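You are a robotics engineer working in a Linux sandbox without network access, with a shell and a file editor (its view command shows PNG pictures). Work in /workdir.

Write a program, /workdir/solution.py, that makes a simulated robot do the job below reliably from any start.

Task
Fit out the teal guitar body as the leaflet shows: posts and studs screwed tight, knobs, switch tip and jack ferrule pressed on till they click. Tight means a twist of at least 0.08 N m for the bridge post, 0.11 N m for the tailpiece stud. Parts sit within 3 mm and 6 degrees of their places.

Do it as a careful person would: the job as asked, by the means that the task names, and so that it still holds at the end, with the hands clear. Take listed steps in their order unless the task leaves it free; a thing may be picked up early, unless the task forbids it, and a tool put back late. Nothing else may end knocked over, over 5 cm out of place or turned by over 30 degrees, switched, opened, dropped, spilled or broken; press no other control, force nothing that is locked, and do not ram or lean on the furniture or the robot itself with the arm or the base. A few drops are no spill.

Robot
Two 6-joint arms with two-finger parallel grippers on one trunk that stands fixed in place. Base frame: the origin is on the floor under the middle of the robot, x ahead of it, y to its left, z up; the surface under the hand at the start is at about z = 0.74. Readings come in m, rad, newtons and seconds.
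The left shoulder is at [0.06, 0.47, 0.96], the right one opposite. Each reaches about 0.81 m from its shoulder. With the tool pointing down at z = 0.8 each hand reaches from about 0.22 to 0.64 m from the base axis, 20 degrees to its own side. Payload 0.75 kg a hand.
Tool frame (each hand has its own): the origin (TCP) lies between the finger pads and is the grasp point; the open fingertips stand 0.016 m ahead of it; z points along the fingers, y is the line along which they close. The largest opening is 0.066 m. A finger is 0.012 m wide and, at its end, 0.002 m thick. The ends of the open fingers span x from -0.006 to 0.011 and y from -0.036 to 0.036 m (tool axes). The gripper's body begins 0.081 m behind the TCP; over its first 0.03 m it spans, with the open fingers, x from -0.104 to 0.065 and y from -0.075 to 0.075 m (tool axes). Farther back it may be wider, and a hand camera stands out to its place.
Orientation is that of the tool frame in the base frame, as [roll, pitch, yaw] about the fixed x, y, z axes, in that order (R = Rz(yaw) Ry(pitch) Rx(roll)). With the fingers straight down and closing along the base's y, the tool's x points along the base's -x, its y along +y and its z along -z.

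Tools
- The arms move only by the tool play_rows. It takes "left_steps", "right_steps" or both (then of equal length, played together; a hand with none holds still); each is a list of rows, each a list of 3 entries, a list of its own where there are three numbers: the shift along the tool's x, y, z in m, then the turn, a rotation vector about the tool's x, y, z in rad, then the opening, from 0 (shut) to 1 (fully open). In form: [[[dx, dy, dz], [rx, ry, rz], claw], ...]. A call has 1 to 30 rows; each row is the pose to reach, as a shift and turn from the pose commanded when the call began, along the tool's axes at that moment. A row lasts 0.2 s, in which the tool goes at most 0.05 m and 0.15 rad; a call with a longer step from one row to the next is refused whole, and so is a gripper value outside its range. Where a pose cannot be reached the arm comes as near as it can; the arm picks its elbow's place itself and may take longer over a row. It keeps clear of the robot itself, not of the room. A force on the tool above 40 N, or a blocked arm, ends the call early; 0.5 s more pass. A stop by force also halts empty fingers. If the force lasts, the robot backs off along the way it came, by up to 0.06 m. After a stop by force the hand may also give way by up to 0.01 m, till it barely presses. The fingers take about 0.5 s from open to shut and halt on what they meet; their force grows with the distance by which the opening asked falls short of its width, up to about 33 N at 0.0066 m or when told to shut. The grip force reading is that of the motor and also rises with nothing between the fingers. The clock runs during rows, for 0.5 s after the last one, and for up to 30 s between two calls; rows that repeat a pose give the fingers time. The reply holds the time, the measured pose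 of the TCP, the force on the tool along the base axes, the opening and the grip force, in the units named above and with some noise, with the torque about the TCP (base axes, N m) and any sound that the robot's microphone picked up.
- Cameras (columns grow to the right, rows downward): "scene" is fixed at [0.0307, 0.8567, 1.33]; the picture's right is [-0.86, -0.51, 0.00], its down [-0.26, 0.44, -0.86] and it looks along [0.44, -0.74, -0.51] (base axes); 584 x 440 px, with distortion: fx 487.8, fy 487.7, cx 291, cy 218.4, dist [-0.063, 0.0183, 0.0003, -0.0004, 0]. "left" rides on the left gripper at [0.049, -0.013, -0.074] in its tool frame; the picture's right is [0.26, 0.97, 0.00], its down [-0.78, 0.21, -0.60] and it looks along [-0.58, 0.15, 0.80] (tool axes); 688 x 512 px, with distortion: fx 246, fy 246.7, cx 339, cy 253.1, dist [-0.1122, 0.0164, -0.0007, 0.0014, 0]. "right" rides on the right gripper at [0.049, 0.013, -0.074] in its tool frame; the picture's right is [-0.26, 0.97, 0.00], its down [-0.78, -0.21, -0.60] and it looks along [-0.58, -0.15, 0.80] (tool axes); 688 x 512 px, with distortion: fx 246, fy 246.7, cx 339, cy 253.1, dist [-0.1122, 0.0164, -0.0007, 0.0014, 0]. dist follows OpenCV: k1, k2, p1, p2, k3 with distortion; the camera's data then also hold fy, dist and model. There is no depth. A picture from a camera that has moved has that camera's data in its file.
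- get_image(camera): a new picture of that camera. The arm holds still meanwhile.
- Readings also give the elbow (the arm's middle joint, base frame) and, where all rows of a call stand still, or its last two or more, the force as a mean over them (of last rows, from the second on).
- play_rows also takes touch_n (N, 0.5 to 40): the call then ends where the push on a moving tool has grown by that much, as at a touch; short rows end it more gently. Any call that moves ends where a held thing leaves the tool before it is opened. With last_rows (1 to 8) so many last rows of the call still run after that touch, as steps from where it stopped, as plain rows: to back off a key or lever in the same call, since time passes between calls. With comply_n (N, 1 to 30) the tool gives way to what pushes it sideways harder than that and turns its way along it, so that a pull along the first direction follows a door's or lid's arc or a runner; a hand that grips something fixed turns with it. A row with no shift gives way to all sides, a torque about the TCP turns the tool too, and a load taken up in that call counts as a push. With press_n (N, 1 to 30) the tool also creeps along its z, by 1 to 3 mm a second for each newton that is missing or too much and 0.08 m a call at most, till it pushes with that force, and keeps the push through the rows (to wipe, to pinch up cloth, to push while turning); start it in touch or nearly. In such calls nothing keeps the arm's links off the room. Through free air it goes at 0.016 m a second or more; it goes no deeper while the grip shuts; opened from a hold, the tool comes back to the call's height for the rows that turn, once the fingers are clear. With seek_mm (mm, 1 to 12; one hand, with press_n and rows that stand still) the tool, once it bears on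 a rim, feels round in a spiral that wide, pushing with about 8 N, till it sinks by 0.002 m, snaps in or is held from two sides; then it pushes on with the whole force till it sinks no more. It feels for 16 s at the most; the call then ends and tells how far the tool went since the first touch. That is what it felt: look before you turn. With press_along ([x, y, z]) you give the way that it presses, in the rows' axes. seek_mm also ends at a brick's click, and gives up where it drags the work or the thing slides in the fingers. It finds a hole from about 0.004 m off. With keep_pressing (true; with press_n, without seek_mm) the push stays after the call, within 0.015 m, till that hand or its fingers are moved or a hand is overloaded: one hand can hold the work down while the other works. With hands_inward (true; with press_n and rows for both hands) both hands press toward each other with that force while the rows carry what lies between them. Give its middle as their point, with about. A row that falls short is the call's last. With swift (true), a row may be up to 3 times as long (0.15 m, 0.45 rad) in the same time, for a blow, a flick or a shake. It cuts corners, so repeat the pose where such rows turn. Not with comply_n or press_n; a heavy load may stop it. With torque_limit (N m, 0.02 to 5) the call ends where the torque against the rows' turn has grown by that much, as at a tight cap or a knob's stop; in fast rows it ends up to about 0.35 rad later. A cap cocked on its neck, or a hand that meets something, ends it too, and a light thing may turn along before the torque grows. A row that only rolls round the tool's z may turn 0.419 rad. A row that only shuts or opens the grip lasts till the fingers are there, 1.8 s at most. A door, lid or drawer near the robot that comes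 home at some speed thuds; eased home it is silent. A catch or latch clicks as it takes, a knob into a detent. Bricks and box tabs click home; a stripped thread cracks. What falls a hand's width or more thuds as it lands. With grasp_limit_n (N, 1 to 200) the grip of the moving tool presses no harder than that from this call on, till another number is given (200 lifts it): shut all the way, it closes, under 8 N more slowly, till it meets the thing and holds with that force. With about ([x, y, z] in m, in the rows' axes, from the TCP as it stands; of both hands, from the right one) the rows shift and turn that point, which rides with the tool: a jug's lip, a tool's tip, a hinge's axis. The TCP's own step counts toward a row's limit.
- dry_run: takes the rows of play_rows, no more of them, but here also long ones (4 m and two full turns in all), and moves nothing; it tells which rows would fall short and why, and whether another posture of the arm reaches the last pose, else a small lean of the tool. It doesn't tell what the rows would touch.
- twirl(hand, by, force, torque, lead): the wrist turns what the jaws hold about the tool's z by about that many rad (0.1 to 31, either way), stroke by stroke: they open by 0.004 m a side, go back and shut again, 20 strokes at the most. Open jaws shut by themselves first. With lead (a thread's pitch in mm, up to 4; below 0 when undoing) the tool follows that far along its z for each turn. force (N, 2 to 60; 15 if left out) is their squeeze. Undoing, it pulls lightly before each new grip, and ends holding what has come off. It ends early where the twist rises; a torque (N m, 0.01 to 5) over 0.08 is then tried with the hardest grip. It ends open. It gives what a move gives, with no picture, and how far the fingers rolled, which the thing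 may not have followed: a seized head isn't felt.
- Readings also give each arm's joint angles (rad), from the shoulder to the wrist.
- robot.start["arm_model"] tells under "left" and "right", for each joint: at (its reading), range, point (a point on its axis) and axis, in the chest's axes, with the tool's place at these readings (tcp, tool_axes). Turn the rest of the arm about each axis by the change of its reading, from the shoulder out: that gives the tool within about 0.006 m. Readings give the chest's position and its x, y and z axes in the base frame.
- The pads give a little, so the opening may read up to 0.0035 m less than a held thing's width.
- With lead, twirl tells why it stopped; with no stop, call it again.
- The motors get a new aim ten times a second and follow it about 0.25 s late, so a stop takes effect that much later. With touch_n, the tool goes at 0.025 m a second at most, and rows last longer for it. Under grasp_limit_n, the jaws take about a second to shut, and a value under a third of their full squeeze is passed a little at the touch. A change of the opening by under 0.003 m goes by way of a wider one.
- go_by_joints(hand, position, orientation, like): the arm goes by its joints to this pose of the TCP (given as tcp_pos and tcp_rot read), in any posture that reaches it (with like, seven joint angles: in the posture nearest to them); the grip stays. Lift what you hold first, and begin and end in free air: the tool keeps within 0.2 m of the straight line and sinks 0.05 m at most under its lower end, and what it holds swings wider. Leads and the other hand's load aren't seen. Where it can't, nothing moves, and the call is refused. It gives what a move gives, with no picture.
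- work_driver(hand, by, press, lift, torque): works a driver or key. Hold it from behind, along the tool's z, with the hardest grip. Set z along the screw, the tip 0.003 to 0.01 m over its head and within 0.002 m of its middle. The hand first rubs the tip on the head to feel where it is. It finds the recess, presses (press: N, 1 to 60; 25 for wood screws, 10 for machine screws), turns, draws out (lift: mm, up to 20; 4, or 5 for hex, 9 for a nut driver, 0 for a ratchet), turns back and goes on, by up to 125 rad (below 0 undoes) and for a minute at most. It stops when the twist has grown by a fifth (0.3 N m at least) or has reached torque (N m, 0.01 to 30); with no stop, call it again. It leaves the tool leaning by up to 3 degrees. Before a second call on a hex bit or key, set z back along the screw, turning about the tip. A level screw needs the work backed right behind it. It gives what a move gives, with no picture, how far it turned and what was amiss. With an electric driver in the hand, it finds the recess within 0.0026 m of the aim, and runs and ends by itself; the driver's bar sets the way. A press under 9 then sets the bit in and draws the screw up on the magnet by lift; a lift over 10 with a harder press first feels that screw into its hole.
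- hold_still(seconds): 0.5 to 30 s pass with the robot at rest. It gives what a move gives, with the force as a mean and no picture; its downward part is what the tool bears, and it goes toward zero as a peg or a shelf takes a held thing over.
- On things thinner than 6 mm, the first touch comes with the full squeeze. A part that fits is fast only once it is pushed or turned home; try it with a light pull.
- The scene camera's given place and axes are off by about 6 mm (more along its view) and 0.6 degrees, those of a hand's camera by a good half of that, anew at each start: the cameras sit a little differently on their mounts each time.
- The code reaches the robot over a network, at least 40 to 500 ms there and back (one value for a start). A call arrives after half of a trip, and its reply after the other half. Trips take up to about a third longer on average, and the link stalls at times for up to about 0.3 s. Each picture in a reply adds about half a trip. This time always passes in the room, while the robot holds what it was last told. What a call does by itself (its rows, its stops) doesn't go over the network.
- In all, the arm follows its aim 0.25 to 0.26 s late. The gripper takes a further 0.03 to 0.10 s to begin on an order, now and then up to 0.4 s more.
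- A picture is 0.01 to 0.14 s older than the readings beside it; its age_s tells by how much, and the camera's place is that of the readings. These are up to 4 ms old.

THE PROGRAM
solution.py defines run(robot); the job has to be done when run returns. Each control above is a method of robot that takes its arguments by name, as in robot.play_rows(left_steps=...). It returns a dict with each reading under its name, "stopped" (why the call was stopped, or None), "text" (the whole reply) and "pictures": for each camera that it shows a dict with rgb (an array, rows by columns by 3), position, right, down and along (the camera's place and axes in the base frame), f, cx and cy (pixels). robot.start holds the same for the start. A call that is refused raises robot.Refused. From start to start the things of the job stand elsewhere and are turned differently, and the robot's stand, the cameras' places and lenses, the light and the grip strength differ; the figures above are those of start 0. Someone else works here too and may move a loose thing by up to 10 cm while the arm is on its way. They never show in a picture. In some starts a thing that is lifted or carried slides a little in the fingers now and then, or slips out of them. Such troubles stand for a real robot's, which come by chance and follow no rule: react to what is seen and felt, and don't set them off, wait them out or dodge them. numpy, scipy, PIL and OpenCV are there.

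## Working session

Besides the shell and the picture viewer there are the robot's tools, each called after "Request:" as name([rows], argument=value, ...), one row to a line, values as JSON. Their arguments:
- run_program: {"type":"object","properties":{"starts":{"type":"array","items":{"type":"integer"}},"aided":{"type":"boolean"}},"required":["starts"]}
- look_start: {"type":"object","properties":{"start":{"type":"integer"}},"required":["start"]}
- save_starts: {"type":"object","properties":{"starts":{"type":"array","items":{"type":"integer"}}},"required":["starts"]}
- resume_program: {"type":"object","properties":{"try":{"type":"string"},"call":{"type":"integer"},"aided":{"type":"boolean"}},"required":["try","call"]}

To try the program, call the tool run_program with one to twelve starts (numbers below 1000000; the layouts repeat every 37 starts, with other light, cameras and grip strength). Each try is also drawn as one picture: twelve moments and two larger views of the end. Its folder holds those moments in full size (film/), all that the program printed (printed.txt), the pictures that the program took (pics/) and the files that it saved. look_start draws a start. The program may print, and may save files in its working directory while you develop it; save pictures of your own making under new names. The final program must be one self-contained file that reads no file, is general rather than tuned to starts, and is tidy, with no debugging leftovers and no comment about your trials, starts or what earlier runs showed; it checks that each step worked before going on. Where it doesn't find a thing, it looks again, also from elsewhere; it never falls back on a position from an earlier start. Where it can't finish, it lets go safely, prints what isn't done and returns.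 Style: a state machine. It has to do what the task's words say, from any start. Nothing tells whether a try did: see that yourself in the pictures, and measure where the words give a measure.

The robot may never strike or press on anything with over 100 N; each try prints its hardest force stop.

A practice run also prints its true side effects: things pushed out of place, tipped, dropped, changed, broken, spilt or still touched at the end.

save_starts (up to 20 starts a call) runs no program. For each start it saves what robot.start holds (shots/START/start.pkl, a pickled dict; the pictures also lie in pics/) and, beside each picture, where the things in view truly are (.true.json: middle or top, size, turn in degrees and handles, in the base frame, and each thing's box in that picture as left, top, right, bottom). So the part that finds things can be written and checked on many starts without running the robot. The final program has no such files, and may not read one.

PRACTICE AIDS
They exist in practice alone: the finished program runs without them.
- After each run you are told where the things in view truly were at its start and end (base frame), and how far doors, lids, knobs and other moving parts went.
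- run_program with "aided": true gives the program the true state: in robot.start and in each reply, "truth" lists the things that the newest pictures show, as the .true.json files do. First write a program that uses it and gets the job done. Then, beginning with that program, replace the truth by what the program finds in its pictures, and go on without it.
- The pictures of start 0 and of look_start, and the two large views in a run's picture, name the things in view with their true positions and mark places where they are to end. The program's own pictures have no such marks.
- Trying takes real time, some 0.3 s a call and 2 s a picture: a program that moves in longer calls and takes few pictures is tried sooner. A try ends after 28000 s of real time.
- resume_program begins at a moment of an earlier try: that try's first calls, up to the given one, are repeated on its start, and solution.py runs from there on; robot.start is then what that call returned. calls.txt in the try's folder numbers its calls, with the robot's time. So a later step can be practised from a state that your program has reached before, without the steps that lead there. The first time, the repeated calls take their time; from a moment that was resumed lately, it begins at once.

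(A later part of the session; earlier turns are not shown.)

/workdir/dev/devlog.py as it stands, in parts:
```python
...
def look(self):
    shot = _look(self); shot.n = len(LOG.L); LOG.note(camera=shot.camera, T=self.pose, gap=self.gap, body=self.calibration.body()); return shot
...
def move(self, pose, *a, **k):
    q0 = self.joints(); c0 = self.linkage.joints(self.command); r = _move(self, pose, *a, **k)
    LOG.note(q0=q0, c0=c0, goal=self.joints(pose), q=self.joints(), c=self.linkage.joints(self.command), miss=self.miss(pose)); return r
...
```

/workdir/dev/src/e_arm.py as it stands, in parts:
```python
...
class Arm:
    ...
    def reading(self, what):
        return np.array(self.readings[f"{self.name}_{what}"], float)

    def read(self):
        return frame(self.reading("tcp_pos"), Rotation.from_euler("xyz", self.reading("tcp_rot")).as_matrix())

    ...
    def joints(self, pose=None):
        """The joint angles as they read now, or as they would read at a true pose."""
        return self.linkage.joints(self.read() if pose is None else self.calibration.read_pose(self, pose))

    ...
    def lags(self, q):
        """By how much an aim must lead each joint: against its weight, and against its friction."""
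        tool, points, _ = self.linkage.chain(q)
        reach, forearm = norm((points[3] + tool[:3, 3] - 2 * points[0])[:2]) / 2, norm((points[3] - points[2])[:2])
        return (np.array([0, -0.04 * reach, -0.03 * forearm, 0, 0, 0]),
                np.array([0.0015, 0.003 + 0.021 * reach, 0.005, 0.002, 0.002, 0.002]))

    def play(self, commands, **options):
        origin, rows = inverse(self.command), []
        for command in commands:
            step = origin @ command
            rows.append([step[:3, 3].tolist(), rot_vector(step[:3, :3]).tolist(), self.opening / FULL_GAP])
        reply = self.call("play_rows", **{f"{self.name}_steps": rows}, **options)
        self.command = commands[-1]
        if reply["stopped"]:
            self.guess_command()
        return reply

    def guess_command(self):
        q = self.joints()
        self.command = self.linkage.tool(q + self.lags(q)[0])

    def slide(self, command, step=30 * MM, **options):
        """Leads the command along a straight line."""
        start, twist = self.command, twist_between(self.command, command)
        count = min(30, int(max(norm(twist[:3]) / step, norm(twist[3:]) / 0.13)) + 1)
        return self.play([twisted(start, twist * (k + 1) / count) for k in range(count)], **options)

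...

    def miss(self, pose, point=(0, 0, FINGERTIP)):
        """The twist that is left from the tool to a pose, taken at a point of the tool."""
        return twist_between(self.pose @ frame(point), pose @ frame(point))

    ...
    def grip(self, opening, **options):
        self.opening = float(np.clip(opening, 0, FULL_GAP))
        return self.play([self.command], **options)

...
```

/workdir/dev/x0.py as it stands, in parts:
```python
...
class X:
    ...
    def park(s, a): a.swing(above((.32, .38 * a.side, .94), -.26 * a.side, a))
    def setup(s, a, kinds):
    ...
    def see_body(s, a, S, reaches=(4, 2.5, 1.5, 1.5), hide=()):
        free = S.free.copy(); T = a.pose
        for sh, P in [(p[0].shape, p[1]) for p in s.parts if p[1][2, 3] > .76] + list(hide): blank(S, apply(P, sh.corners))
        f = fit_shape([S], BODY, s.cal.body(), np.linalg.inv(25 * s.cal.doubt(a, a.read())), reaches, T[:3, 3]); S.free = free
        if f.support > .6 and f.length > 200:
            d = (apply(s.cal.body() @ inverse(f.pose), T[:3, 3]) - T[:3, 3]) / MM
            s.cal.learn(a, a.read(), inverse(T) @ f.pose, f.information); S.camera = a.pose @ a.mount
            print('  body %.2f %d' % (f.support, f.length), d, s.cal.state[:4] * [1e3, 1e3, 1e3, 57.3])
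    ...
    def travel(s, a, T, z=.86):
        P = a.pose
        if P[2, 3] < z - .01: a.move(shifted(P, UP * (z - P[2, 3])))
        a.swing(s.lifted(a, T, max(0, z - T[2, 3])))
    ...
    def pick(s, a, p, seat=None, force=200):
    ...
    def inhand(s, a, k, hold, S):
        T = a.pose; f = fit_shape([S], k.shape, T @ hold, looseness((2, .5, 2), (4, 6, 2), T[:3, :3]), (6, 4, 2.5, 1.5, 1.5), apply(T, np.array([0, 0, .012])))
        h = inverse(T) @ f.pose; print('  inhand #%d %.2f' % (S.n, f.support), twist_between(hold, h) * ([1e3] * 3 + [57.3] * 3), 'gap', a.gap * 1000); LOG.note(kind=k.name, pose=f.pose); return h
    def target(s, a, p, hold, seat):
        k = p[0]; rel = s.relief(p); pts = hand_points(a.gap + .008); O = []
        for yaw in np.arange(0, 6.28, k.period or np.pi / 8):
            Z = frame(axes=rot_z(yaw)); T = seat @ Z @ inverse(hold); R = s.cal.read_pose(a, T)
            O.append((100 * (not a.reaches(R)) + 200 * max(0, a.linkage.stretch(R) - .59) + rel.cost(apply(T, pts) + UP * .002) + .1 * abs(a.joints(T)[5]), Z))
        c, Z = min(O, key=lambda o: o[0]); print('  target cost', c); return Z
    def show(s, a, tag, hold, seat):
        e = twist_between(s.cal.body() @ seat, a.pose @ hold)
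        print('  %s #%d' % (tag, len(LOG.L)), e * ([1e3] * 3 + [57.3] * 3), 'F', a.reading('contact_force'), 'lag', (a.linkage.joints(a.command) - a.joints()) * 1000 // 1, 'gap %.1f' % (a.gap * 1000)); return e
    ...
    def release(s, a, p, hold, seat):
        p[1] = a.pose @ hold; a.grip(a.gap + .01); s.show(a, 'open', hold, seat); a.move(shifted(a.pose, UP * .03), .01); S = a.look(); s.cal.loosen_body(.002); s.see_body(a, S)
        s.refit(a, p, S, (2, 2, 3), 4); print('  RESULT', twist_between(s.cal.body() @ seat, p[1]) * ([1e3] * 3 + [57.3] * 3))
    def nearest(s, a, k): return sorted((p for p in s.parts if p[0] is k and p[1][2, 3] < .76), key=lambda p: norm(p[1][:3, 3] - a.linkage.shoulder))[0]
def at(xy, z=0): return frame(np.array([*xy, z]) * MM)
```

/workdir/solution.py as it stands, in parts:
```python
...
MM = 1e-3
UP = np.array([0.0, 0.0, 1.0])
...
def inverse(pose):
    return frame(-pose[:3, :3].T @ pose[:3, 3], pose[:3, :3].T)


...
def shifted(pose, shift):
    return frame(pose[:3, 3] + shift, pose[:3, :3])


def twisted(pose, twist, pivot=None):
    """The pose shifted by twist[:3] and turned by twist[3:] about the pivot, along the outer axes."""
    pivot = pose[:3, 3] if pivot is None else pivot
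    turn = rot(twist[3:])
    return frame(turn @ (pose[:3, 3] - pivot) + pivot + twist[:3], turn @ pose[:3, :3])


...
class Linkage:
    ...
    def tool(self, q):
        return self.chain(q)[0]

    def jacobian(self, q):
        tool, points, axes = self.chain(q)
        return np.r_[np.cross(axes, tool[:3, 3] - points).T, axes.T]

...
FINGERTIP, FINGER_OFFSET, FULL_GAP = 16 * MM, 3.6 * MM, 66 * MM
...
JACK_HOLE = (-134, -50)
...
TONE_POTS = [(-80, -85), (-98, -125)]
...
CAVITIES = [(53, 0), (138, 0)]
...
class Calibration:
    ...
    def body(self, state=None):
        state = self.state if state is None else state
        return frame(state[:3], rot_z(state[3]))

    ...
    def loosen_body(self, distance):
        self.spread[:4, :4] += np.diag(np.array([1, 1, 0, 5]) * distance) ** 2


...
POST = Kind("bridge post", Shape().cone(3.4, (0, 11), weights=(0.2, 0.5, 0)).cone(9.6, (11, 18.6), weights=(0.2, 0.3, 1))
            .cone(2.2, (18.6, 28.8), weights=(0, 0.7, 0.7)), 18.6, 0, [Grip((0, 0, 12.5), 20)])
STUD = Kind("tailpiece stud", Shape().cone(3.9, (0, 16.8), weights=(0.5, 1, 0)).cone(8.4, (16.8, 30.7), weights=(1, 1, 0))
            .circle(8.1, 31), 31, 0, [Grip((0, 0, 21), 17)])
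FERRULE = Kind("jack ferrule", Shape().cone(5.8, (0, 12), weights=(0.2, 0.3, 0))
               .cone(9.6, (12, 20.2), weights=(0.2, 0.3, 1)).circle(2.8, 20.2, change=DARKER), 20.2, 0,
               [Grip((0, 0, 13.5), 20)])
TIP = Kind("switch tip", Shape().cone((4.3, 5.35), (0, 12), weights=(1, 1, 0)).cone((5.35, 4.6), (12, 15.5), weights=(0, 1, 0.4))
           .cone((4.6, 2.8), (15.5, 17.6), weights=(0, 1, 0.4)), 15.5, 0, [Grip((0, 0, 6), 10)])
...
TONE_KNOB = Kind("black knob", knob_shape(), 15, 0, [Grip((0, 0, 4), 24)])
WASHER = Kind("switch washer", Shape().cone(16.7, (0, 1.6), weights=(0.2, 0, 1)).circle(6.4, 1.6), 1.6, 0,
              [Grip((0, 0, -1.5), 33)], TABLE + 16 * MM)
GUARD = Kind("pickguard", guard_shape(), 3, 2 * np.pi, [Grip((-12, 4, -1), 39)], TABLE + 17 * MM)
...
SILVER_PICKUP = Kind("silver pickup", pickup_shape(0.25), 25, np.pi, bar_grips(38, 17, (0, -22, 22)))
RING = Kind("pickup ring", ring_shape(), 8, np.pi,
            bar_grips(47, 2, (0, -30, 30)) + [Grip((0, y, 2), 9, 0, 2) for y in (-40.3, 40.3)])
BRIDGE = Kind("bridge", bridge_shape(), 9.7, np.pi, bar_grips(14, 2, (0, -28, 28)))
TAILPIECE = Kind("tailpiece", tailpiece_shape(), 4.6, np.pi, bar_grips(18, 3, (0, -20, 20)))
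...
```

View /tmp/a.png

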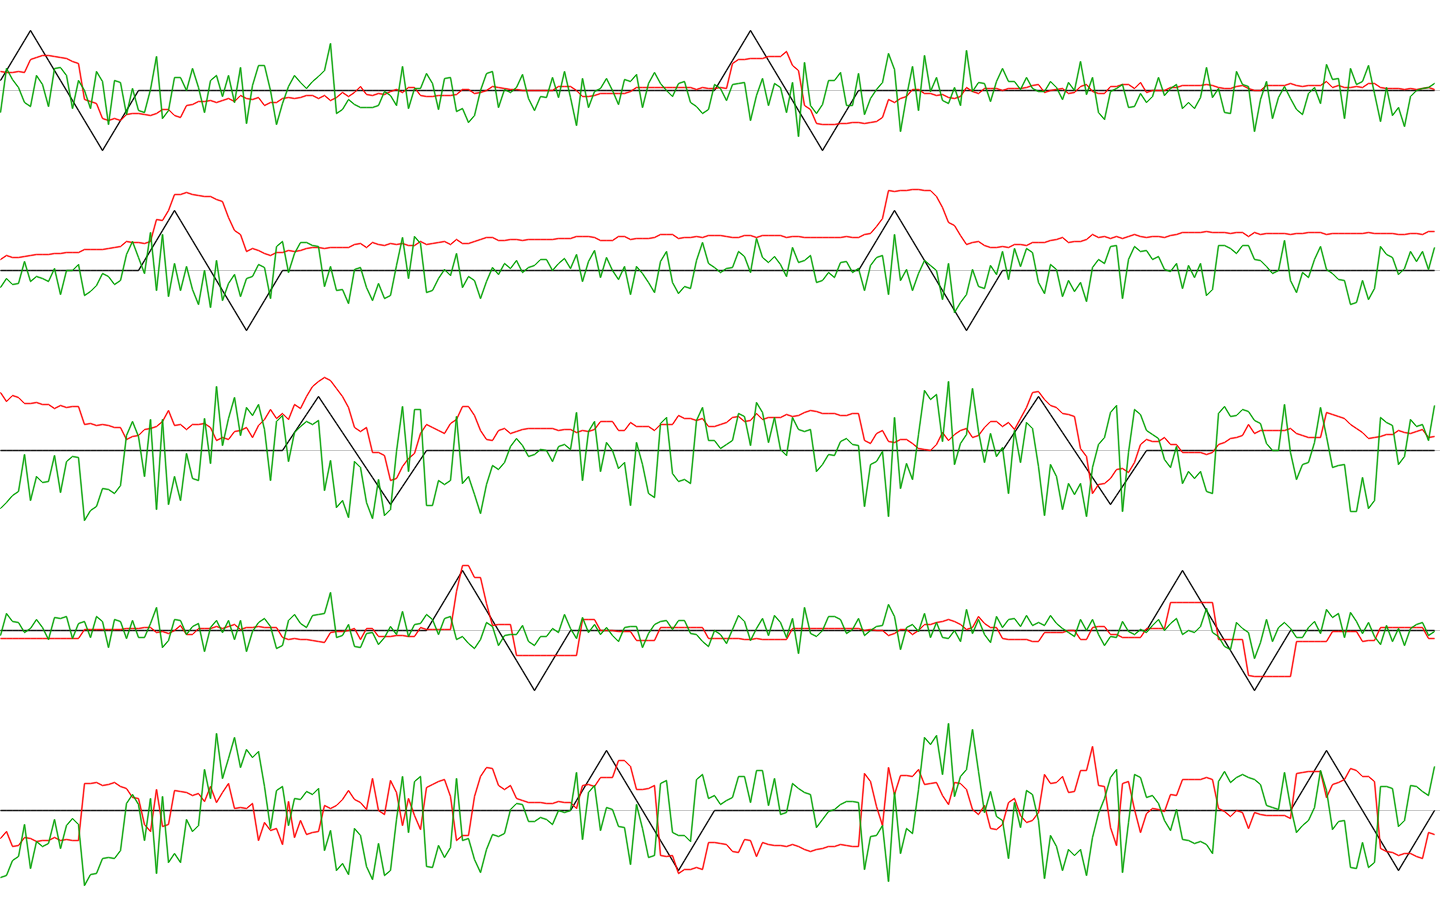

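```bash
cd /workdir; grep -hE "heard|RESULT|PICK" runs/009_start*/printed.txt | sed -E "s/(left|right) joints allow[^]]*\]( \/ )?//" | cut -c1-100 | tr '\n' ';'; cd dev
python3 - <<'E'
s=open('src/e_arm.py').read()
a=s.index("    def guess_command"); b=s.index("    def slide")
s=s[:a]+s[b:]
s=s.replace('''        self.command = commands[-1]
        if reply["stopped"]:
            self.guess_command()
''','''        self.command = self.read() if reply["stopped"] else commands[-1]
''').replace('''        self.command = command
        if reply["stopped"]:
            self.guess_command()
''','''        self.command = self.read() if reply["stopped"] else command
''')
s=s.replace('''    def miss(self''','''    STIFFNESS = np.array([600, 290, 280, 250, 110, 35.0])

    def aim(self, pose, push=0.0):
        """The command with which the hand sinks to a pose and bears down there with a force."""
        q = self.joints(pose)
        weight, friction = self.lags(q)
        return self.linkage.tool(q + weight + friction * np.eye(6)[1] - push * self.linkage.jacobian(q)[2] / self.STIFFNESS)

    def miss(self''')
open('src/e_arm.py','w').write(s)
E
cat >> x0.py <<'E'
def wiggle(s, a, hold, seat, entry, depth=3., verbose=False):
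    goal = lambda dz: shifted(s.cal.body() @ seat @ inverse(hold), UP * dz * MM)
    off = np.zeros(6); pt = hold[:3, 3]; t0 = s.rd['time']; o = []
    err = lambda: -a.miss(goal(entry), pt)
    for dz in (5, 2):
        a.slide(a.aim(twisted(goal(entry + dz), off)), 4 * MM); off += .55 * a.miss(goal(entry + dz), pt) * (1, 1, 1, 0, 0, 1); o.append(err()[:3] / MM)
    for n in range(8):
        rho = min(.8 + .5 * n, 2.5) * MM; C = twisted(goal(entry), off); ang = np.arange(7) * 1.05 + n
        a.play([a.aim(shifted(C, (rho * np.cos(t) * (k < 6), rho * np.sin(t) * (k < 6), -(depth * min(1, (k + 1) / 5 + n)) * MM)), 1 + n * .5) for k, t in enumerate(ang)])
        e = err(); o.append(e[:3] / MM)
        if e[2] < -(depth - .8) * MM: break
        off -= .6 * e * (1, 1, 0, 0, 0, 1)
    print('  wiggle', n, '%.0fs' % (s.rd['time'] - t0), ' '.join('%.1f,%.1f,%.1f' % tuple(v) for v in o), 'F', a.reading('contact_force')); return off
def seek(s, a, hold, seat, entry):
    goal = lambda dz: shifted(s.cal.body() @ seat @ inverse(hold), UP * dz * MM)
    off = np.zeros(6); pt = hold[:3, 3]; t0 = s.rd['time']
    for dz in (5, 2, .5):
        a.slide(a.aim(twisted(goal(entry + dz), off)), 4 * MM); off += .55 * a.miss(goal(entry + dz), pt) * (1, 1, 1, 0, 0, 1)
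    e0 = -a.miss(goal(entry), pt)[:3] / MM
    a.play([a.command] * 5, press_n=4, seek_mm=3); print('  seek %.0fs' % (s.rd['time'] - t0), e0, -a.miss(goal(entry), pt)[:3] / MM, 'F', a.reading('contact_force')); a.command = a.read()
def trials(s, a, k, xy, entry, n=4, m=2):
    p = s.nearest(a, k); seat = at(xy); hold = s.pick(a, p, s.cal.body() @ seat); seat = seat @ s.target(a, p, hold, s.cal.body() @ seat)
    for i in range(n + m + 1):
        goal = lambda dz: shifted(s.cal.body() @ seat @ inverse(hold), UP * dz * MM)
        if i: a.move(shifted(a.pose, UP * .025), .006)
        s.travel(a, goal(entry + 20), .86 if i == 0 else .8); a.slide(a.aim(goal(entry + 8))); S = a.look(); s.cal.loosen_body(.001); s.see_body(a, S, hide=[(p[0].shape, a.pose @ hold)]); hold = s.inhand(a, p[0], hold, S)
        off = (seek if n <= i < n + m else wiggle)(s, a, hold, seat, entry)
    return p, hold, seat, off
def push(s, a, hold, seat, off, z, forces):
    for f in forces: a.slide(a.aim(twisted(shifted(s.cal.body() @ seat @ inverse(hold), UP * z * MM), off), f), 4 * MM); s.show(a, 'push %d' % f, hold, seat)
E
cat > x3.py <<'E'
def main(robot):
    s = X(robot); a = s.R
    s.setup(a, [(SILVER_PICKUP, 2), (RING, 2), (BRIDGE, 1), (TAILPIECE, 1), (POST, 2), (STUD, 2)])
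    for k, entry, z in ((SILVER_PICKUP, 0, -15), (RING, 9.5, 0)):
        p, hold, seat, off = trials(s, a, k, CAVITIES[1], entry); push(s, a, hold, seat, off, z, (0, 5, 0)); s.release(a, p, hold, seat)
    a.grip(FULL_GAP); s.park(a); a = s.L
    s.setup(a, [(GUARD, 1), (WASHER, 1), (TONE_KNOB, 4), (FERRULE, 1), (TIP, 1)])
    for k, xy, entry, z in ((TONE_KNOB, TONE_POTS[0], 11.5, 1), (FERRULE, JACK_HOLE, 0, -11.5)):
        p, hold, seat, off = trials(s, a, k, xy, entry, 5, 0); push(s, a, hold, seat, off, z, (0, 5, 10, 15, 20, 0)); s.release(a, p, hold, seat)
E
cat src/*.py devlog.py x0.py x3.py > ../solution.py
cat > quiet.py <<'E'
import builtins
_out = open('out.txt', 'w')
def print(*a, **k): builtins.print(*a, **k, file=_out, flush=True)
E
cat quiet.py >> ../solution.py
```

```text
PICK silver pickup right 18;  RESULT [ 3.89 -0.21 -4.97 -2.64 -4.2  -1.04];PICK pickup ring right 43;  RESULT [ 0.99  1.36  8.1   0.34  2.1  -0.03];PICK black knob left 89;   #108 play_rows: heard: snap;   #114 play_rows: heard: pop / stops so far: 2, the hardest at 48 N;  RESULT [-0.31 -0.04  2.74  0.51  0.41  0.03];PICK jack ferrule left 118;  RESULT [-1.35 -0.24 -9.61 -1.31  0.87  0.37];PICK silver pickup right 18;  RESULT [-4.69  4.32 -8.07 -0.06  2.38  0.11];PICK pickup ring right 44;  RESULT [ 1.33  1.32 -0.14  0.44  0.32 -0.03];PICK black knob left 87;  RESULT [  9.02 -12.11   1.46   3.22   4.22  -0.69];PICK jack ferrule left 117;  RESULT [ 14.43 -14.32  -9.59  -3.78  -1.86  -0.63];PICK silver pickup right 18;  RESULT [ -0.76   0.55 -12.89  -0.34   2.11  -0.04];PICK pickup ring right 44;  RESULT [ 0.38  3.07  9.92  1.94  0.84 -0.74];PICK black knob left 88;  RESULT [-0.91 -0.04  3.6  -0.4  -1.53 -0.4 ];PICK jack ferrule left 124;  RESULT [ 21.99 -11.17 -10.59  -2.75  -5.16   0.31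];
```

Request:
run_program(starts=[1,5])

```text
start 1: the program ran to its end; ended at 445 s after 320 calls; force stops 0; side effects: none; picture: runs/011_start1/film.png
truly, at the start (base frame, m): neck pickup middle [0.297, -0.235, 0.752], turned 84.0 degrees; pickup ring middle [0.463, -0.239, 0.744], turned 95.0 degrees; bridge pickup middle [0.346, -0.377, 0.752], turned -130.0 degrees; pickup ring middle [0.594, -0.491, 0.744], turned 118.0 degrees; guitar bridge middle [0.48, -0.307, 0.746], turned 89.0 degrees; tailpiece middle [0.461, -0.4, 0.746], turned -84.0 degrees; white pickguard middle [0.573, 0.375, 0.758], turned -90.0 degrees; switch washer middle [0.498, 0.43, 0.757], turned -90.0 degrees; bridge post middle [0.681, -0.251, 0.754], turned -51.0 degrees; tailpiece stud middle [0.684, -0.434, 0.755], turned 138.0 degrees; bridge post middle [0.643, -0.366, 0.754], turned -3.0 degrees; tailpiece stud middle [0.474, -0.353, 0.755], turned -178.0 degrees; volume knob middle [0.638, 0.322, 0.747], turned -92.0 degrees; volume knob middle [0.544, 0.521, 0.747], turned 54.0 degrees; tone knob middle [0.406, 0.32, 0.747], turned -138.0 degrees; tone knob middle [0.401, 0.46, 0.747], turned 130.0 degrees
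truly, at the end (base frame, m): neck pickup middle [0.297, -0.235, 0.752], turned 84.0 degrees; pickup ring middle [0.462, -0.058, 0.788], turned 91.0 degrees; pickup ring middle [0.594, -0.491, 0.744], turned 118.0 degrees; guitar bridge middle [0.48, -0.307, 0.746], turned 89.0 degrees; tailpiece middle [0.461, -0.4, 0.746], turned -84.0 degrees; white pickguard middle [0.573, 0.375, 0.758], turned -90.0 degrees; switch washer middle [0.498, 0.43, 0.757], turned -90.0 degrees; bridge post middle [0.681, -0.251, 0.754], turned -51.0 degrees; tailpiece stud middle [0.684, -0.434, 0.755], turned 138.0 degrees; bridge post middle [0.643, -0.366, 0.754], turned -3.0 degrees; tailpiece stud middle [0.474, -0.353, 0.755], turned -178.0 degrees; volume knob middle [0.638, 0.322, 0.747], turned -92.0 degrees; volume knob middle [0.544, 0.521, 0.747], turned 54.0 degrees; tone knob middle [0.406, 0.32, 0.747], turned -138.0 degrees; tone knob middle [0.374, 0.159, 0.794], turned 85.0 degrees; switch tip middle [0.626, 0.359, 0.749], turned 130.0 degrees

start 5: the program ran to its end; ended at 459 s after 339 calls; force stops 1, the hardest at 40 N; side effects: none; picture: runs/011_start5/film.png
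truly, at the start (base frame, m): neck pickup middle [0.337, -0.193, 0.752], turned -91.0 degrees; pickup ring middle [0.578, -0.443, 0.744], turned -137.0 degrees; bridge pickup middle [0.723, -0.279, 0.752], turned 140.0 degrees; pickup ring middle [0.449, -0.194, 0.744], turned 93.0 degrees; guitar bridge middle [0.342, -0.297, 0.746], turned -12.0 degrees; tailpiece middle [0.325, -0.401, 0.746], turned 65.0 degrees; white pickguard middle [0.589, 0.431, 0.758], turned -91.0 degrees; switch washer middle [0.515, 0.488, 0.757], turned -91.0 degrees; bridge post middle [0.467, -0.301, 0.754], turned -109.0 degrees; tailpiece stud middle [0.492, -0.237, 0.755], turned 17.0 degrees; bridge post middle [0.286, -0.339, 0.754], turned 117.0 degrees; tailpiece stud middle [0.392, -0.311, 0.755], turned 44.0 degrees; volume knob middle [0.267, 0.166, 0.747], turned -99.0 degrees; volume knob middle [0.298, 0.401, 0.747], turned -133.0 degrees; tone knob middle [0.409, 0.565, 0.747], turned -150.0 degrees; tone knob middle [0.433, 0.517, 0.747], turned -12.0 degrees
truly, at the end (base frame, m): neck pickup middle [0.337, -0.193, 0.752], turned -91.0 degrees; pickup ring middle [0.578, -0.443, 0.744], turned -137.0 degrees; bridge pickup middle [0.723, -0.279, 0.752], turned 140.0 degrees; pickup ring middle [0.449, -0.194, 0.744], turned 93.0 degrees; guitar bridge middle [0.342, -0.297, 0.746], turned -12.0 degrees; tailpiece middle [0.325, -0.401, 0.746], turned 65.0 degrees; white pickguard middle [0.589, 0.431, 0.758], turned -91.0 degrees; switch washer middle [0.515, 0.488, 0.757], turned -91.0 degrees; bridge post middle [0.467, -0.301, 0.754], turned -109.0 degrees; tailpiece stud middle [0.492, -0.237, 0.755], turned 17.0 degrees; bridge post middle [0.286, -0.339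, 0.754], turned 117.0 degrees; tailpiece stud middle [0.392, -0.311, 0.755], turned 44.0 degrees; volume knob middle [0.267, 0.166, 0.747], turned -99.0 degrees; volume knob middle [0.373, 0.208, 0.793], turned -155.0 degrees; tone knob middle [0.409, 0.565, 0.747], turned -150.0 degrees; tone knob middle [0.433, 0.517, 0.747], turned -12.0 degrees
```

```bash
cd /workdir; for s in 1 5; do grep -hE "heard|RESULT|PICK|wiggle|seek|push|play_rows|Error|calls" runs/011_start$s/out.txt | tr -s ' ' | sed -E 's/ lag \[[^]]*\]//' | cut -c1-230; done;  grep -h inhand runs/011_start1/out.txt | tr -s ' ' | cut -d' ' -f4- | cut -d']' -f1 | tr '\n' ';'
```

```text
PICK silver pickup right 18
 wiggle 0 4s -1.0,-0.3,1.4 -0.5,0.4,0.4 -2.0,0.1,-8.0 F [-0.6 1.1 -1.4]
 wiggle 0 4s -0.6,0.0,3.3 -0.7,-0.1,1.0 -1.5,0.2,-5.6 F [-1.6 -1. 0.3]
 wiggle 0 4s -3.0,0.2,-8.7 -3.3,0.4,-10.1 -2.7,0.8,-3.1 F [ 0.8 1.3 -4.3]
 wiggle 0 4s -0.6,-1.0,2.1 -0.6,-1.0,2.0 -1.8,0.4,-4.6 F [-0.5 -1.6 1. ]
 #63 play_rows: the right tool went since the first touch: [0.0004, 0.0003, -0.0057] / stopped in row 5 (right hand): it sank and bears again, or is held from two sides; the commanded pose is now the measured one
 seek 7s [-2.99 0.7 -2.32] [ -2.22 1.94 -11.46] F [-1.8 -2.6 0.8]
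 #71 play_rows: the right tool went since the first touch: [-0.0001, -0.0008, -0.0007]
 seek 21s [-0.37 -0.4 -0.11] [ -0.52 0.96 -14.11] F [-0.8 2.3 6.4]
 wiggle 1 6s -0.5,-1.5,1.3 -0.1,-0.9,0.9 -1.0,1.3,-0.5 -1.5,0.1,-6.2 F [-5.8 -5.5 -1.3]
 push 0 #80 [ -1.44 1.01 -12.46 -0.22 0.36 0.06] F [-0.7 -0.8 3.2] gap 37.4
 push 5 #81 [ -1.06 0.81 -13.15 -0.05 0.24 0.05] F [ 4.2 5.7 11.7] gap 37.4
 push 0 #82 [ -1.12 0.91 -13.04 -0.05 0.35 0.05] F [-8.1 -7.3 2. ] gap 37.4
 RESULT [ 0.35 0.33 -14.61 -1.5 2.7 -0.54]
PICK pickup ring right 85
 wiggle 0 4s 0.3,0.7,6.1 0.6,0.9,4.0 -1.4,-1.2,-8.2 F [0.2 0.8 0.9]
 wiggle 0 4s 0.2,0.3,7.3 0.5,0.3,2.6 -1.3,-1.4,-8.3 F [-0.2 0.2 1.3]
 wiggle 0 4s 0.6,1.4,7.8 0.3,0.7,2.9 -1.4,-1.1,-8.7 F [-8.4 -7.9 0.5]
 wiggle 0 4s 0.6,0.7,7.1 0.2,0.4,2.7 -1.5,-0.7,-7.5 F [-7.3 -8. 0.2]
 #134 play_rows: the right tool went since the first touch: [-0.0002, -0.0009, -0.0005]
 seek 21s [1.19 0.48 1.47] [ 0.45 -0.3 -9.65] F [-9.9 -7.3 6.9]
 #142 play_rows: the right tool went since the first touch: [-0.0005, -0.0026, -0.0003]
 seek 21s [-0.03 0.58 0.26] [ 1.15 -1.03 -9.75] F [-5.9 -2.9 2.8]
 wiggle 0 4s -0.2,1.2,5.7 -0.8,0.7,2.2 -1.1,-1.1,-8.9 F [-1. -0.6 0.3]
 push 0 #150 [-0.9 -0.94 0.58 -0.2 0.29 0.09] F [-7.5 -7.7 4.1] gap 45.9
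 push 5 #151 [-0.27 0.07 0.09 0.2 -0.07 0.31] F [ 5. 5.6 10.9] gap 45.9
 push 0 #152 [-0.15 0.23 0.1 0.09 0.16 0.33] F [4.5 3.9 8.6] gap 45.9
 RESULT [-0.03 0.06 -0.26 0.49 0.28 0.38]
PICK black knob left 173
 wiggle 0 4s 1.7,-2.2,7.5 0.9,-1.4,3.6 -0.6,0.6,-5.2 F [0. 0.3 1.6]
 wiggle 4 12s 0.5,-0.4,6.2 1.0,-0.8,3.4 1.7,-1.5,0.4 1.9,-1.7,0.4 1.6,-1.4,0.4 1.0,-0.9,0.2 -1.3,1.0,-3.0 F [ 2.2 -1.4 2.4]
 wiggle 0 4s 2.6,-1.6,7.1 1.1,-0.3,3.3 -1.0,0.7,-4.5 F [-1.1 1.7 2. ]
 wiggle 0 4s 1.7,-2.6,7.4 -0.2,-1.0,2.7 -0.8,0.8,-4.0 F [ 0.1 -0.8 2.5]
 wiggle 0 4s -0.1,1.4,5.0 -0.1,-0.1,1.8 -0.2,-0.0,-3.8 F [-2.9 1.2 1.8]
 wiggle 0 4s 1.5,-1.1,7.5 1.2,-0.4,3.4 -0.7,0.8,-4.8 F [-1.6 1.7 2.3]
 #233 play_rows: heard: snap
 push 0 #233 [-0.39 0.57 2.27 -0.06 -0.09 -0.08] F [-1.1 0.7 6.8] gap 22.8
 push 5 #234 [-0.18 0.45 2.16 -0.1 -0.14 0.09] F [-0.4 1.5 16.4] gap 22.8
 push 10 #235 [-0.09 0.44 1.96 -0.1 -0.14 0.15] F [-0.7 1.6 18.4] gap 22.8
 push 15 #236 [-0.08 0.45 1.86 -0.1 -0.13 -0.08] F [-2. 1.9 22.8] gap 22.8
 push 20 #237 [-0.06 0.46 1.76 -0.06 -0.18 0.09] F [-1.9 1.8 25.4] gap 22.8
 push 0 #238 [-0.2 0.53 1.96 -0.15 -0.07 -0.26] F [-4.4 6. 8.5] gap 22.8
 RESULT [-0.69 0.19 3.33 0.07 0.83 -0.23]
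PICK jack ferrule left 241
 wiggle 0 4s -1.8,0.7,3.1 -2.1,0.8,1.4 -0.2,0.0,-4.1 F [-4.9 4. 0.5]
 wiggle 0 4s 1.1,-2.0,6.5 0.9,-1.8,3.4 -1.0,0.5,-5.1 F [-0.1 -0.1 3.1]
 wiggle 0 4s -0.4,1.2,4.1 -1.3,1.6,1.6 -0.6,0.3,-4.7 F [-6.5 5.7 2.2]
 wiggle 4 12s 1.7,-1.1,7.6 0.4,-0.5,2.0 1.2,-0.5,0.0 1.5,-0.5,-0.1 1.2,-0.4,-0.0 0.7,-0.3,-0.1 -1.3,1.2,-7.8 F [ 3.5 -3. 0.2]
 wiggle 7 18s 1.4,-1.5,7.1 0.7,-1.2,2.8 0.2,-0.7,0.3 0.4,-0.8,0.2 0.4,-0.8,0.3 0.4,-0.6,0.3 0.4,-0.2,0.1 0.2,0.2,0.0 -0.1,0.5,-0.0 -0.2,0.6,-0.2 F [ 1.9 -0.9 15.1]
 wiggle 4 12s 3.0,0.0,6.0 1.6,-0.6,4.0 1.4,-0.6,0.1 1.4,-0.4,0.1 1.1,-0.4,0.1 0.5,-0.4,-0.2 -1.4,1.0,-7.2 F [ 3.7 -2.3 0.7]
 push 0 #312 [ -1.4 0.77 -10.01 -0.29 -0.61 -0.29] F [-0.5 1.6 4.5] gap 17.6
 push 5 #313 [ -0.98 0.82 -10.64 -0.42 -0.64 -0.4 ] F [ 3. -0.6 11. ] gap 17.6
 push 10 #314 [ -0.98 0.82 -10.74 -0.42 -0.64 -0.51] F [ 0.8 0.2 15.1] gap 17.6
 push 15 #315 [ -0.89 0.75 -10.83 -0.38 -0.6 -0.57] F [ 5. -2.4 21.9] gap 17.6
 #316 play_rows: heard: snap
 push 20 #316 [ -0.86 0.7 -10.95 -0.46 -0.68 -0.4 ] F [ 2.9 -1.3 24.5] gap 17.6
 push 0 #317 [ -1.08 0.82 -10.54 -0.37 -0.69 -0.12] F [ 5. -2.1 6.1] gap 17.6
 #318 play_rows: heard: pop
 RESULT [-0.07 -0.56 -9.9 -1.78 0.48 -0.19]
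calls 320 pics 54 sim 444.5 wall 781 cpu 30
PICK silver pickup right 18
 wiggle 0 4s -0.6,-1.2,1.9 -0.4,0.2,1.0 -1.2,-0.9,-4.9 F [ -9.5 -11.2 -0.3]
 wiggle 0 4s -0.9,-0.9,5.0 2.3,3.6,18.1 -5.1,-6.6,-27.5 F [-3.2 -4.3 -1.6]
 wiggle 0 5s -3.7,-3.6,-14.5 0.7,2.2,10.3 -3.1,-2.8,-16.7 F [11. 14.5 -3.8]
 wiggle 4 12s -2.4,-1.5,3.7 -2.3,-1.5,1.2 -2.3,-1.9,-1.4 -0.8,-1.5,-0.9 0.1,-0.8,3.6 -0.6,-1.4,0.3 -2.2,-2.4,-4.6 F [0.8 1.2 2.9]
 #71 play_rows: the right tool went since the first touch: [0.0004, -0.005, -0.0311] / stopped in row 5 (right hand): it sank and bears again, or is held from two sides; the commanded pose is now the measured one
 seek 8s [-3.61 -4.83 -1.79] [ 0.14 -8.53 -20.09] F [ 7.9 10.9 4.8]
 #79 play_rows: the right tool went since the first touch: [-0.0022, -0.0045, -0.0167] / stopped in row 5 (right hand): it sank and bears again, or is held from two sides; the commanded pose is now the measured one
 seek 6s [ 1. 1.69 13.39] [-1.65 -3.6 -3.39] F [ 3.6 5.7 -3.4]
 wiggle 4 12s -7.7,-8.7,-7.2 -8.3,-10.3,-6.3 -5.2,-6.5,12.1 -4.4,-6.5,10.4 -5.3,-7.6,7.7 -3.4,-6.6,13.2 -7.9,-8.9,-4.8 F [4.9 5.8 0.8]
 push 0 #91 [-5.58 -6.01 -4.46 0.31 -0.1 0.16] F [2. 2.4 2.1] gap 0.0
 push 5 #92 [ -8.27 -8.9 -14.39 -0.46 0.57 0.31] F [-7.1 -7.8 -0.3] gap 0.0
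 push 0 #93 [-4.31 -3.93 1.21 0.81 -0.41 0.16] F [-1.6 -0.8 3. ] gap 0.0
 RESULT [-5.2 -2.48 4.21 3.83 -0.47 -0.01]
PICK pickup ring right 96
 #102 play_rows: stopped in row 1 (right hand): the force on the tool passed its limit at 40 N (the readings are from after the stop); the commanded pose is now the measured one
 wiggle 1 6s -10.4,-10.9,0.3 -12.3,-13.6,-10.2 -9.4,-12.4,1.2 -9.5,-13.2,-2.7 F [-0.8 -0.1 1.9]
 wiggle 0 4s -14.8,-16.2,2.3 -15.0,-18.5,-1.8 -14.6,-18.0,-7.7 F [-5.7 -6.1 1. ]
 wiggle 2 8s -20.4,-22.3,2.2 -20.5,-22.5,0.3 -19.3,-22.4,-1.2 -18.5,-22.1,-0.9 -18.8,-22.1,-4.7 F [-7.9 -8.3 4.7]
 wiggle 0 4s -25.4,-28.5,-1.3 -25.6,-28.5,-2.3 -25.5,-28.7,-10.3 F [2. 2.6 1.4]
 #149 play_rows: the right tool went since the first touch: [0.0015, 0.0034, -0.0001]
 seek 22s [-33.39 -38.6 -9.34] [-34.37 -38.26 -36.99] F [-11.2 -12.1 7.7]
 #157 play_rows: the right tool went since the first touch: [0.012, -0.0146, -0.014] / stopped in row 5 (right hand): it sank and bears again, or is held from two sides; the commanded pose is now the measured one
 seek 19s [-27.27 -30.52 -5.31] [-18.5 -47.91 -53.44] F [2.1 2.1 3.7]
 wiggle 0 4s -25.4,-27.6,-1.0 -25.0,-27.4,-1.2 -24.7,-26.9,-5.5 F [-4.5 -3.4 2.5]
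 push 0 #165 [-23.56 -25.67 4.34 0.29 -0.43 -0.02] F [-3.3 -2.2 4.2] gap 0.0
 push 5 #166 [-26.07 -28.77 -10.72 -0.46 0.38 0.19] F [1.4 2.4 1.1] gap 0.0
 push 0 #167 [-23.15 -25.65 3.13 0.39 -0.43 0.22] F [-4.8 -4.9 3.2] gap 0.0
 RESULT [-22.88 -23.75 3.98 0.82 3.82 0.33]
PICK black knob left 188
 wiggle 5 14s -0.2,-0.6,7.0 0.5,-0.5,2.8 1.7,-1.4,0.2 2.0,-1.5,0.3 1.9,-1.3,0.3 1.4,-0.8,0.2 -1.0,0.6,-2.2 -1.1,0.7,-4.3 F [ 2.3 -1.2 1. ]
 wiggle 0 4s 2.0,-0.6,6.1 0.7,-0.3,2.9 -0.8,0.5,-4.7 F [-0.7 1.3 3. ]
 wiggle 0 4s 1.1,-0.8,6.4 1.1,-0.3,3.3 -0.9,0.8,-4.5 F [-0.3 0.7 2. ]
 wiggle 0 4s 0.9,-0.7,5.2 -0.3,0.2,3.0 -0.7,0.1,-4.6 F [ 0.1 -0.3 1.4]
 wiggle 0 4s 2.1,-1.4,7.5 1.2,-0.3,3.2 -0.7,0.5,-4.8 F [-1.6 1.1 2.7]
 wiggle 0 4s -2.3,1.4,3.2 -1.0,0.7,0.7 -0.1,0.5,-4.1 F [-1.8 2.4 1.6]
 push 0 #244 [-0.34 -0.08 2.9 0.51 0.5 0.34] F [-2.8 2.8 3.9] gap 21.8
 push 5 #245 [-0. -0.1 2.6 0.46 0.39 0.4 ] F [-5.9 5. 12.6] gap 21.8
 push 10 #246 [-0.01 -0.08 2.6 0.47 0.46 0.11] F [-2.3 2.8 17. ] gap 21.8
 push 15 #247 [ 0.01 -0.11 2.6 0.38 0.38 0.17] F [-5.2 4.2 22.1] gap 21.8
 push 20 #248 [ 0.01 -0.01 2.6 0.38 0.38 0.17] F [-3.1 2.3 24.7] gap 21.8
 push 0 #249 [ 0.01 -0.21 2.6 0.38 0.38 0.17] F [-8.7 4.4 9.6] gap 21.8
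 RESULT [-0.63 0.44 3.58 0.15 -1.49 0.15]
PICK jack ferrule left 252
 wiggle 0 4s -0.3,-0.3,6.5 -1.4,0.3,0.5 -0.3,0.8,-3.7 F [-1.4 0.5 2.6]
 wiggle 0 4s 2.0,-0.4,7.7 1.7,-0.2,3.0 -1.0,0.6,-5.3 F [-1.5 1.1 2.5]
 wiggle 4 12s 1.0,-0.6,6.4 1.8,-0.7,3.8 1.9,-0.8,0.8 2.0,-0.9,0.7 1.8,-0.7,0.6 1.3,-0.6,0.3 -2.0,1.0,-3.7 F [ 2.9 -2.3 3.5]
 wiggle 7 18s -2.2,1.1,3.3 -0.7,0.2,1.1 0.4,-0.5,1.0 0.9,-0.8,1.0 1.6,-1.1,1.2 1.9,-1.1,1.1 1.8,-1.0,1.1 1.6,-0.8,1.2 0.6,-0.2,0.8 0.2,0.1,0.9 F [ 5.2 -3. 10.3]
 wiggle 7 18s 1.7,-0.6,6.9 1.3,-0.3,2.5 1.9,-0.5,0.8 2.2,-0.7,0.9 1.9,-0.6,0.9 1.6,-0.5,1.0 1.2,-0.3,0.7 -0.0,0.1,0.6 -0.5,0.3,0.6 -0.7,0.5,0.3 F [ 0.6 -0.4 15.4]
 wiggle 7 18s -1.7,1.3,3.1 -0.5,0.7,1.3 0.2,0.1,0.6 0.8,-0.4,0.4 1.4,-0.8,0.4 1.7,-0.9,0.3 1.8,-1.0,0.3 1.5,-0.9,0.3 0.8,-0.8,0.3 0.5,-0.6,0.3 F [ 3.6 -1.8 11.7]
 push 0 #331 [ 0.75 -0.65 0.13 -0.45 -0.64 -0.03] F [ 0. -0.1 20.2] gap 17.5
 push 5 #332 [ 1.08 -0.91 -0.38 -0.8 -1.11 -0.01] F [ 0.3 0.2 24.2] gap 17.5
 push 10 #333 [ 0.89 -0.61 -1.08 -0.8 -1.11 -0.01] F [ 0.6 -0.7 23.7] gap 17.8
 push 15 #334 [-2.51 0.28 -8.08 -0.37 -0.23 -0.01] F [ 0.8 -1.2 20.7] gap 18.0
 push 20 #335 [ -4.43 0.94 -10.19 -0.2 0. 0.21] F [-1.1 -0.4 23.1] gap 17.5
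 push 0 #336 [ -4.58 0.87 -10.09 -0.1 0.09 0.37] F [-2.9 2.1 5.4] gap 17.5
 RESULT [ -3.23 0.52 -14.83 -1.87 1.54 -0.33]
calls 339 pics 54 sim 458.9 wall 693 cpu 30
0.71 [-0.08 0.45 -0.11 -0.03 -0.05 0.07;0.66 [-0.31 0.04 0.57 -0.26 -0.56 -0.1 ;0.66 [ 0.08 0.04 -0.09 -0.07 0.11 0.03;0.63 [ 1.04 0.29 -1.32 0.86 1.47 0.4 ;0.63 [-0.23 -0.06 0.12 0.02 -0.51 0.02;0.68 [ 0.65 0.18 -0.75 0.44 0.99 0.2 ;0.67 [-1.38 -0.51 2.01 -1.13 -1.72 -0.58;0.69 [ 0.27 0.33 -0.76 -0.69 0.07 0.09;0.74 [ 0.06 0.03 -0.19 -0.66 -0. -0.07;0.83 [-0.03 -0.04 -0.1 0.19 0.17 0.03;0.83 [-0. -0. -0.01 0. 0.04 0.01;0.83 [ 0. 0.01 0. -0.07 0.01 -0.01;0.83 [-0. -0. 0.01 0.08 -0.02 0. ;0.83 [-0. -0. 0.01 0.01 0.01 0.02;0.83 [ 0.06 0.01 -0.35 -0.14 0.45 0.04;0.81 [ 0.05 -0.01 -0.3 -0.06 0.6 0.11;0.68 [ 0.05 0.04 -0.14 -0.15 0.51 0.02;0.66 [ 0.06 -0.03 0.24 0.2 0.56 -0. ;0.68 [ 0.01 0.02 0.01 -0.03 0.08 0.01;0.66 [-0.06 0.02 -0. -0.02 -0.08 0.02;0.66 [-0.01 0.02 -0.02 -0.08 -0.16 0.01;0.66 [ 0.02 -0.03 0.01 0.05 0.14 -0.02;0.67 [ 0.1 -0.02 -0.04 0.04 0.21 -0.02;0.74 [-0.4 0.07 0.32 0.32 -1.14 0.12;0.69 [ 0.44 -0.23 -1.33 0.3 -1.2 -0.1 ;0.70 [ 0.31 0.06 -0.34 -0.56 0.47 -0.1 ;0.76 [-3.11 0.59 0.7 -1.33 -8.72 0.17;0.82 [ 0.05 -0.21 -0.27 0.43 0.35 -0.05;0.81 [-0.11 0.17 0.08 -0.27 -0.11 0.06;0.82 [-0.23 -0.48 -0.3 1.3 -0.86 -0.02;
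```

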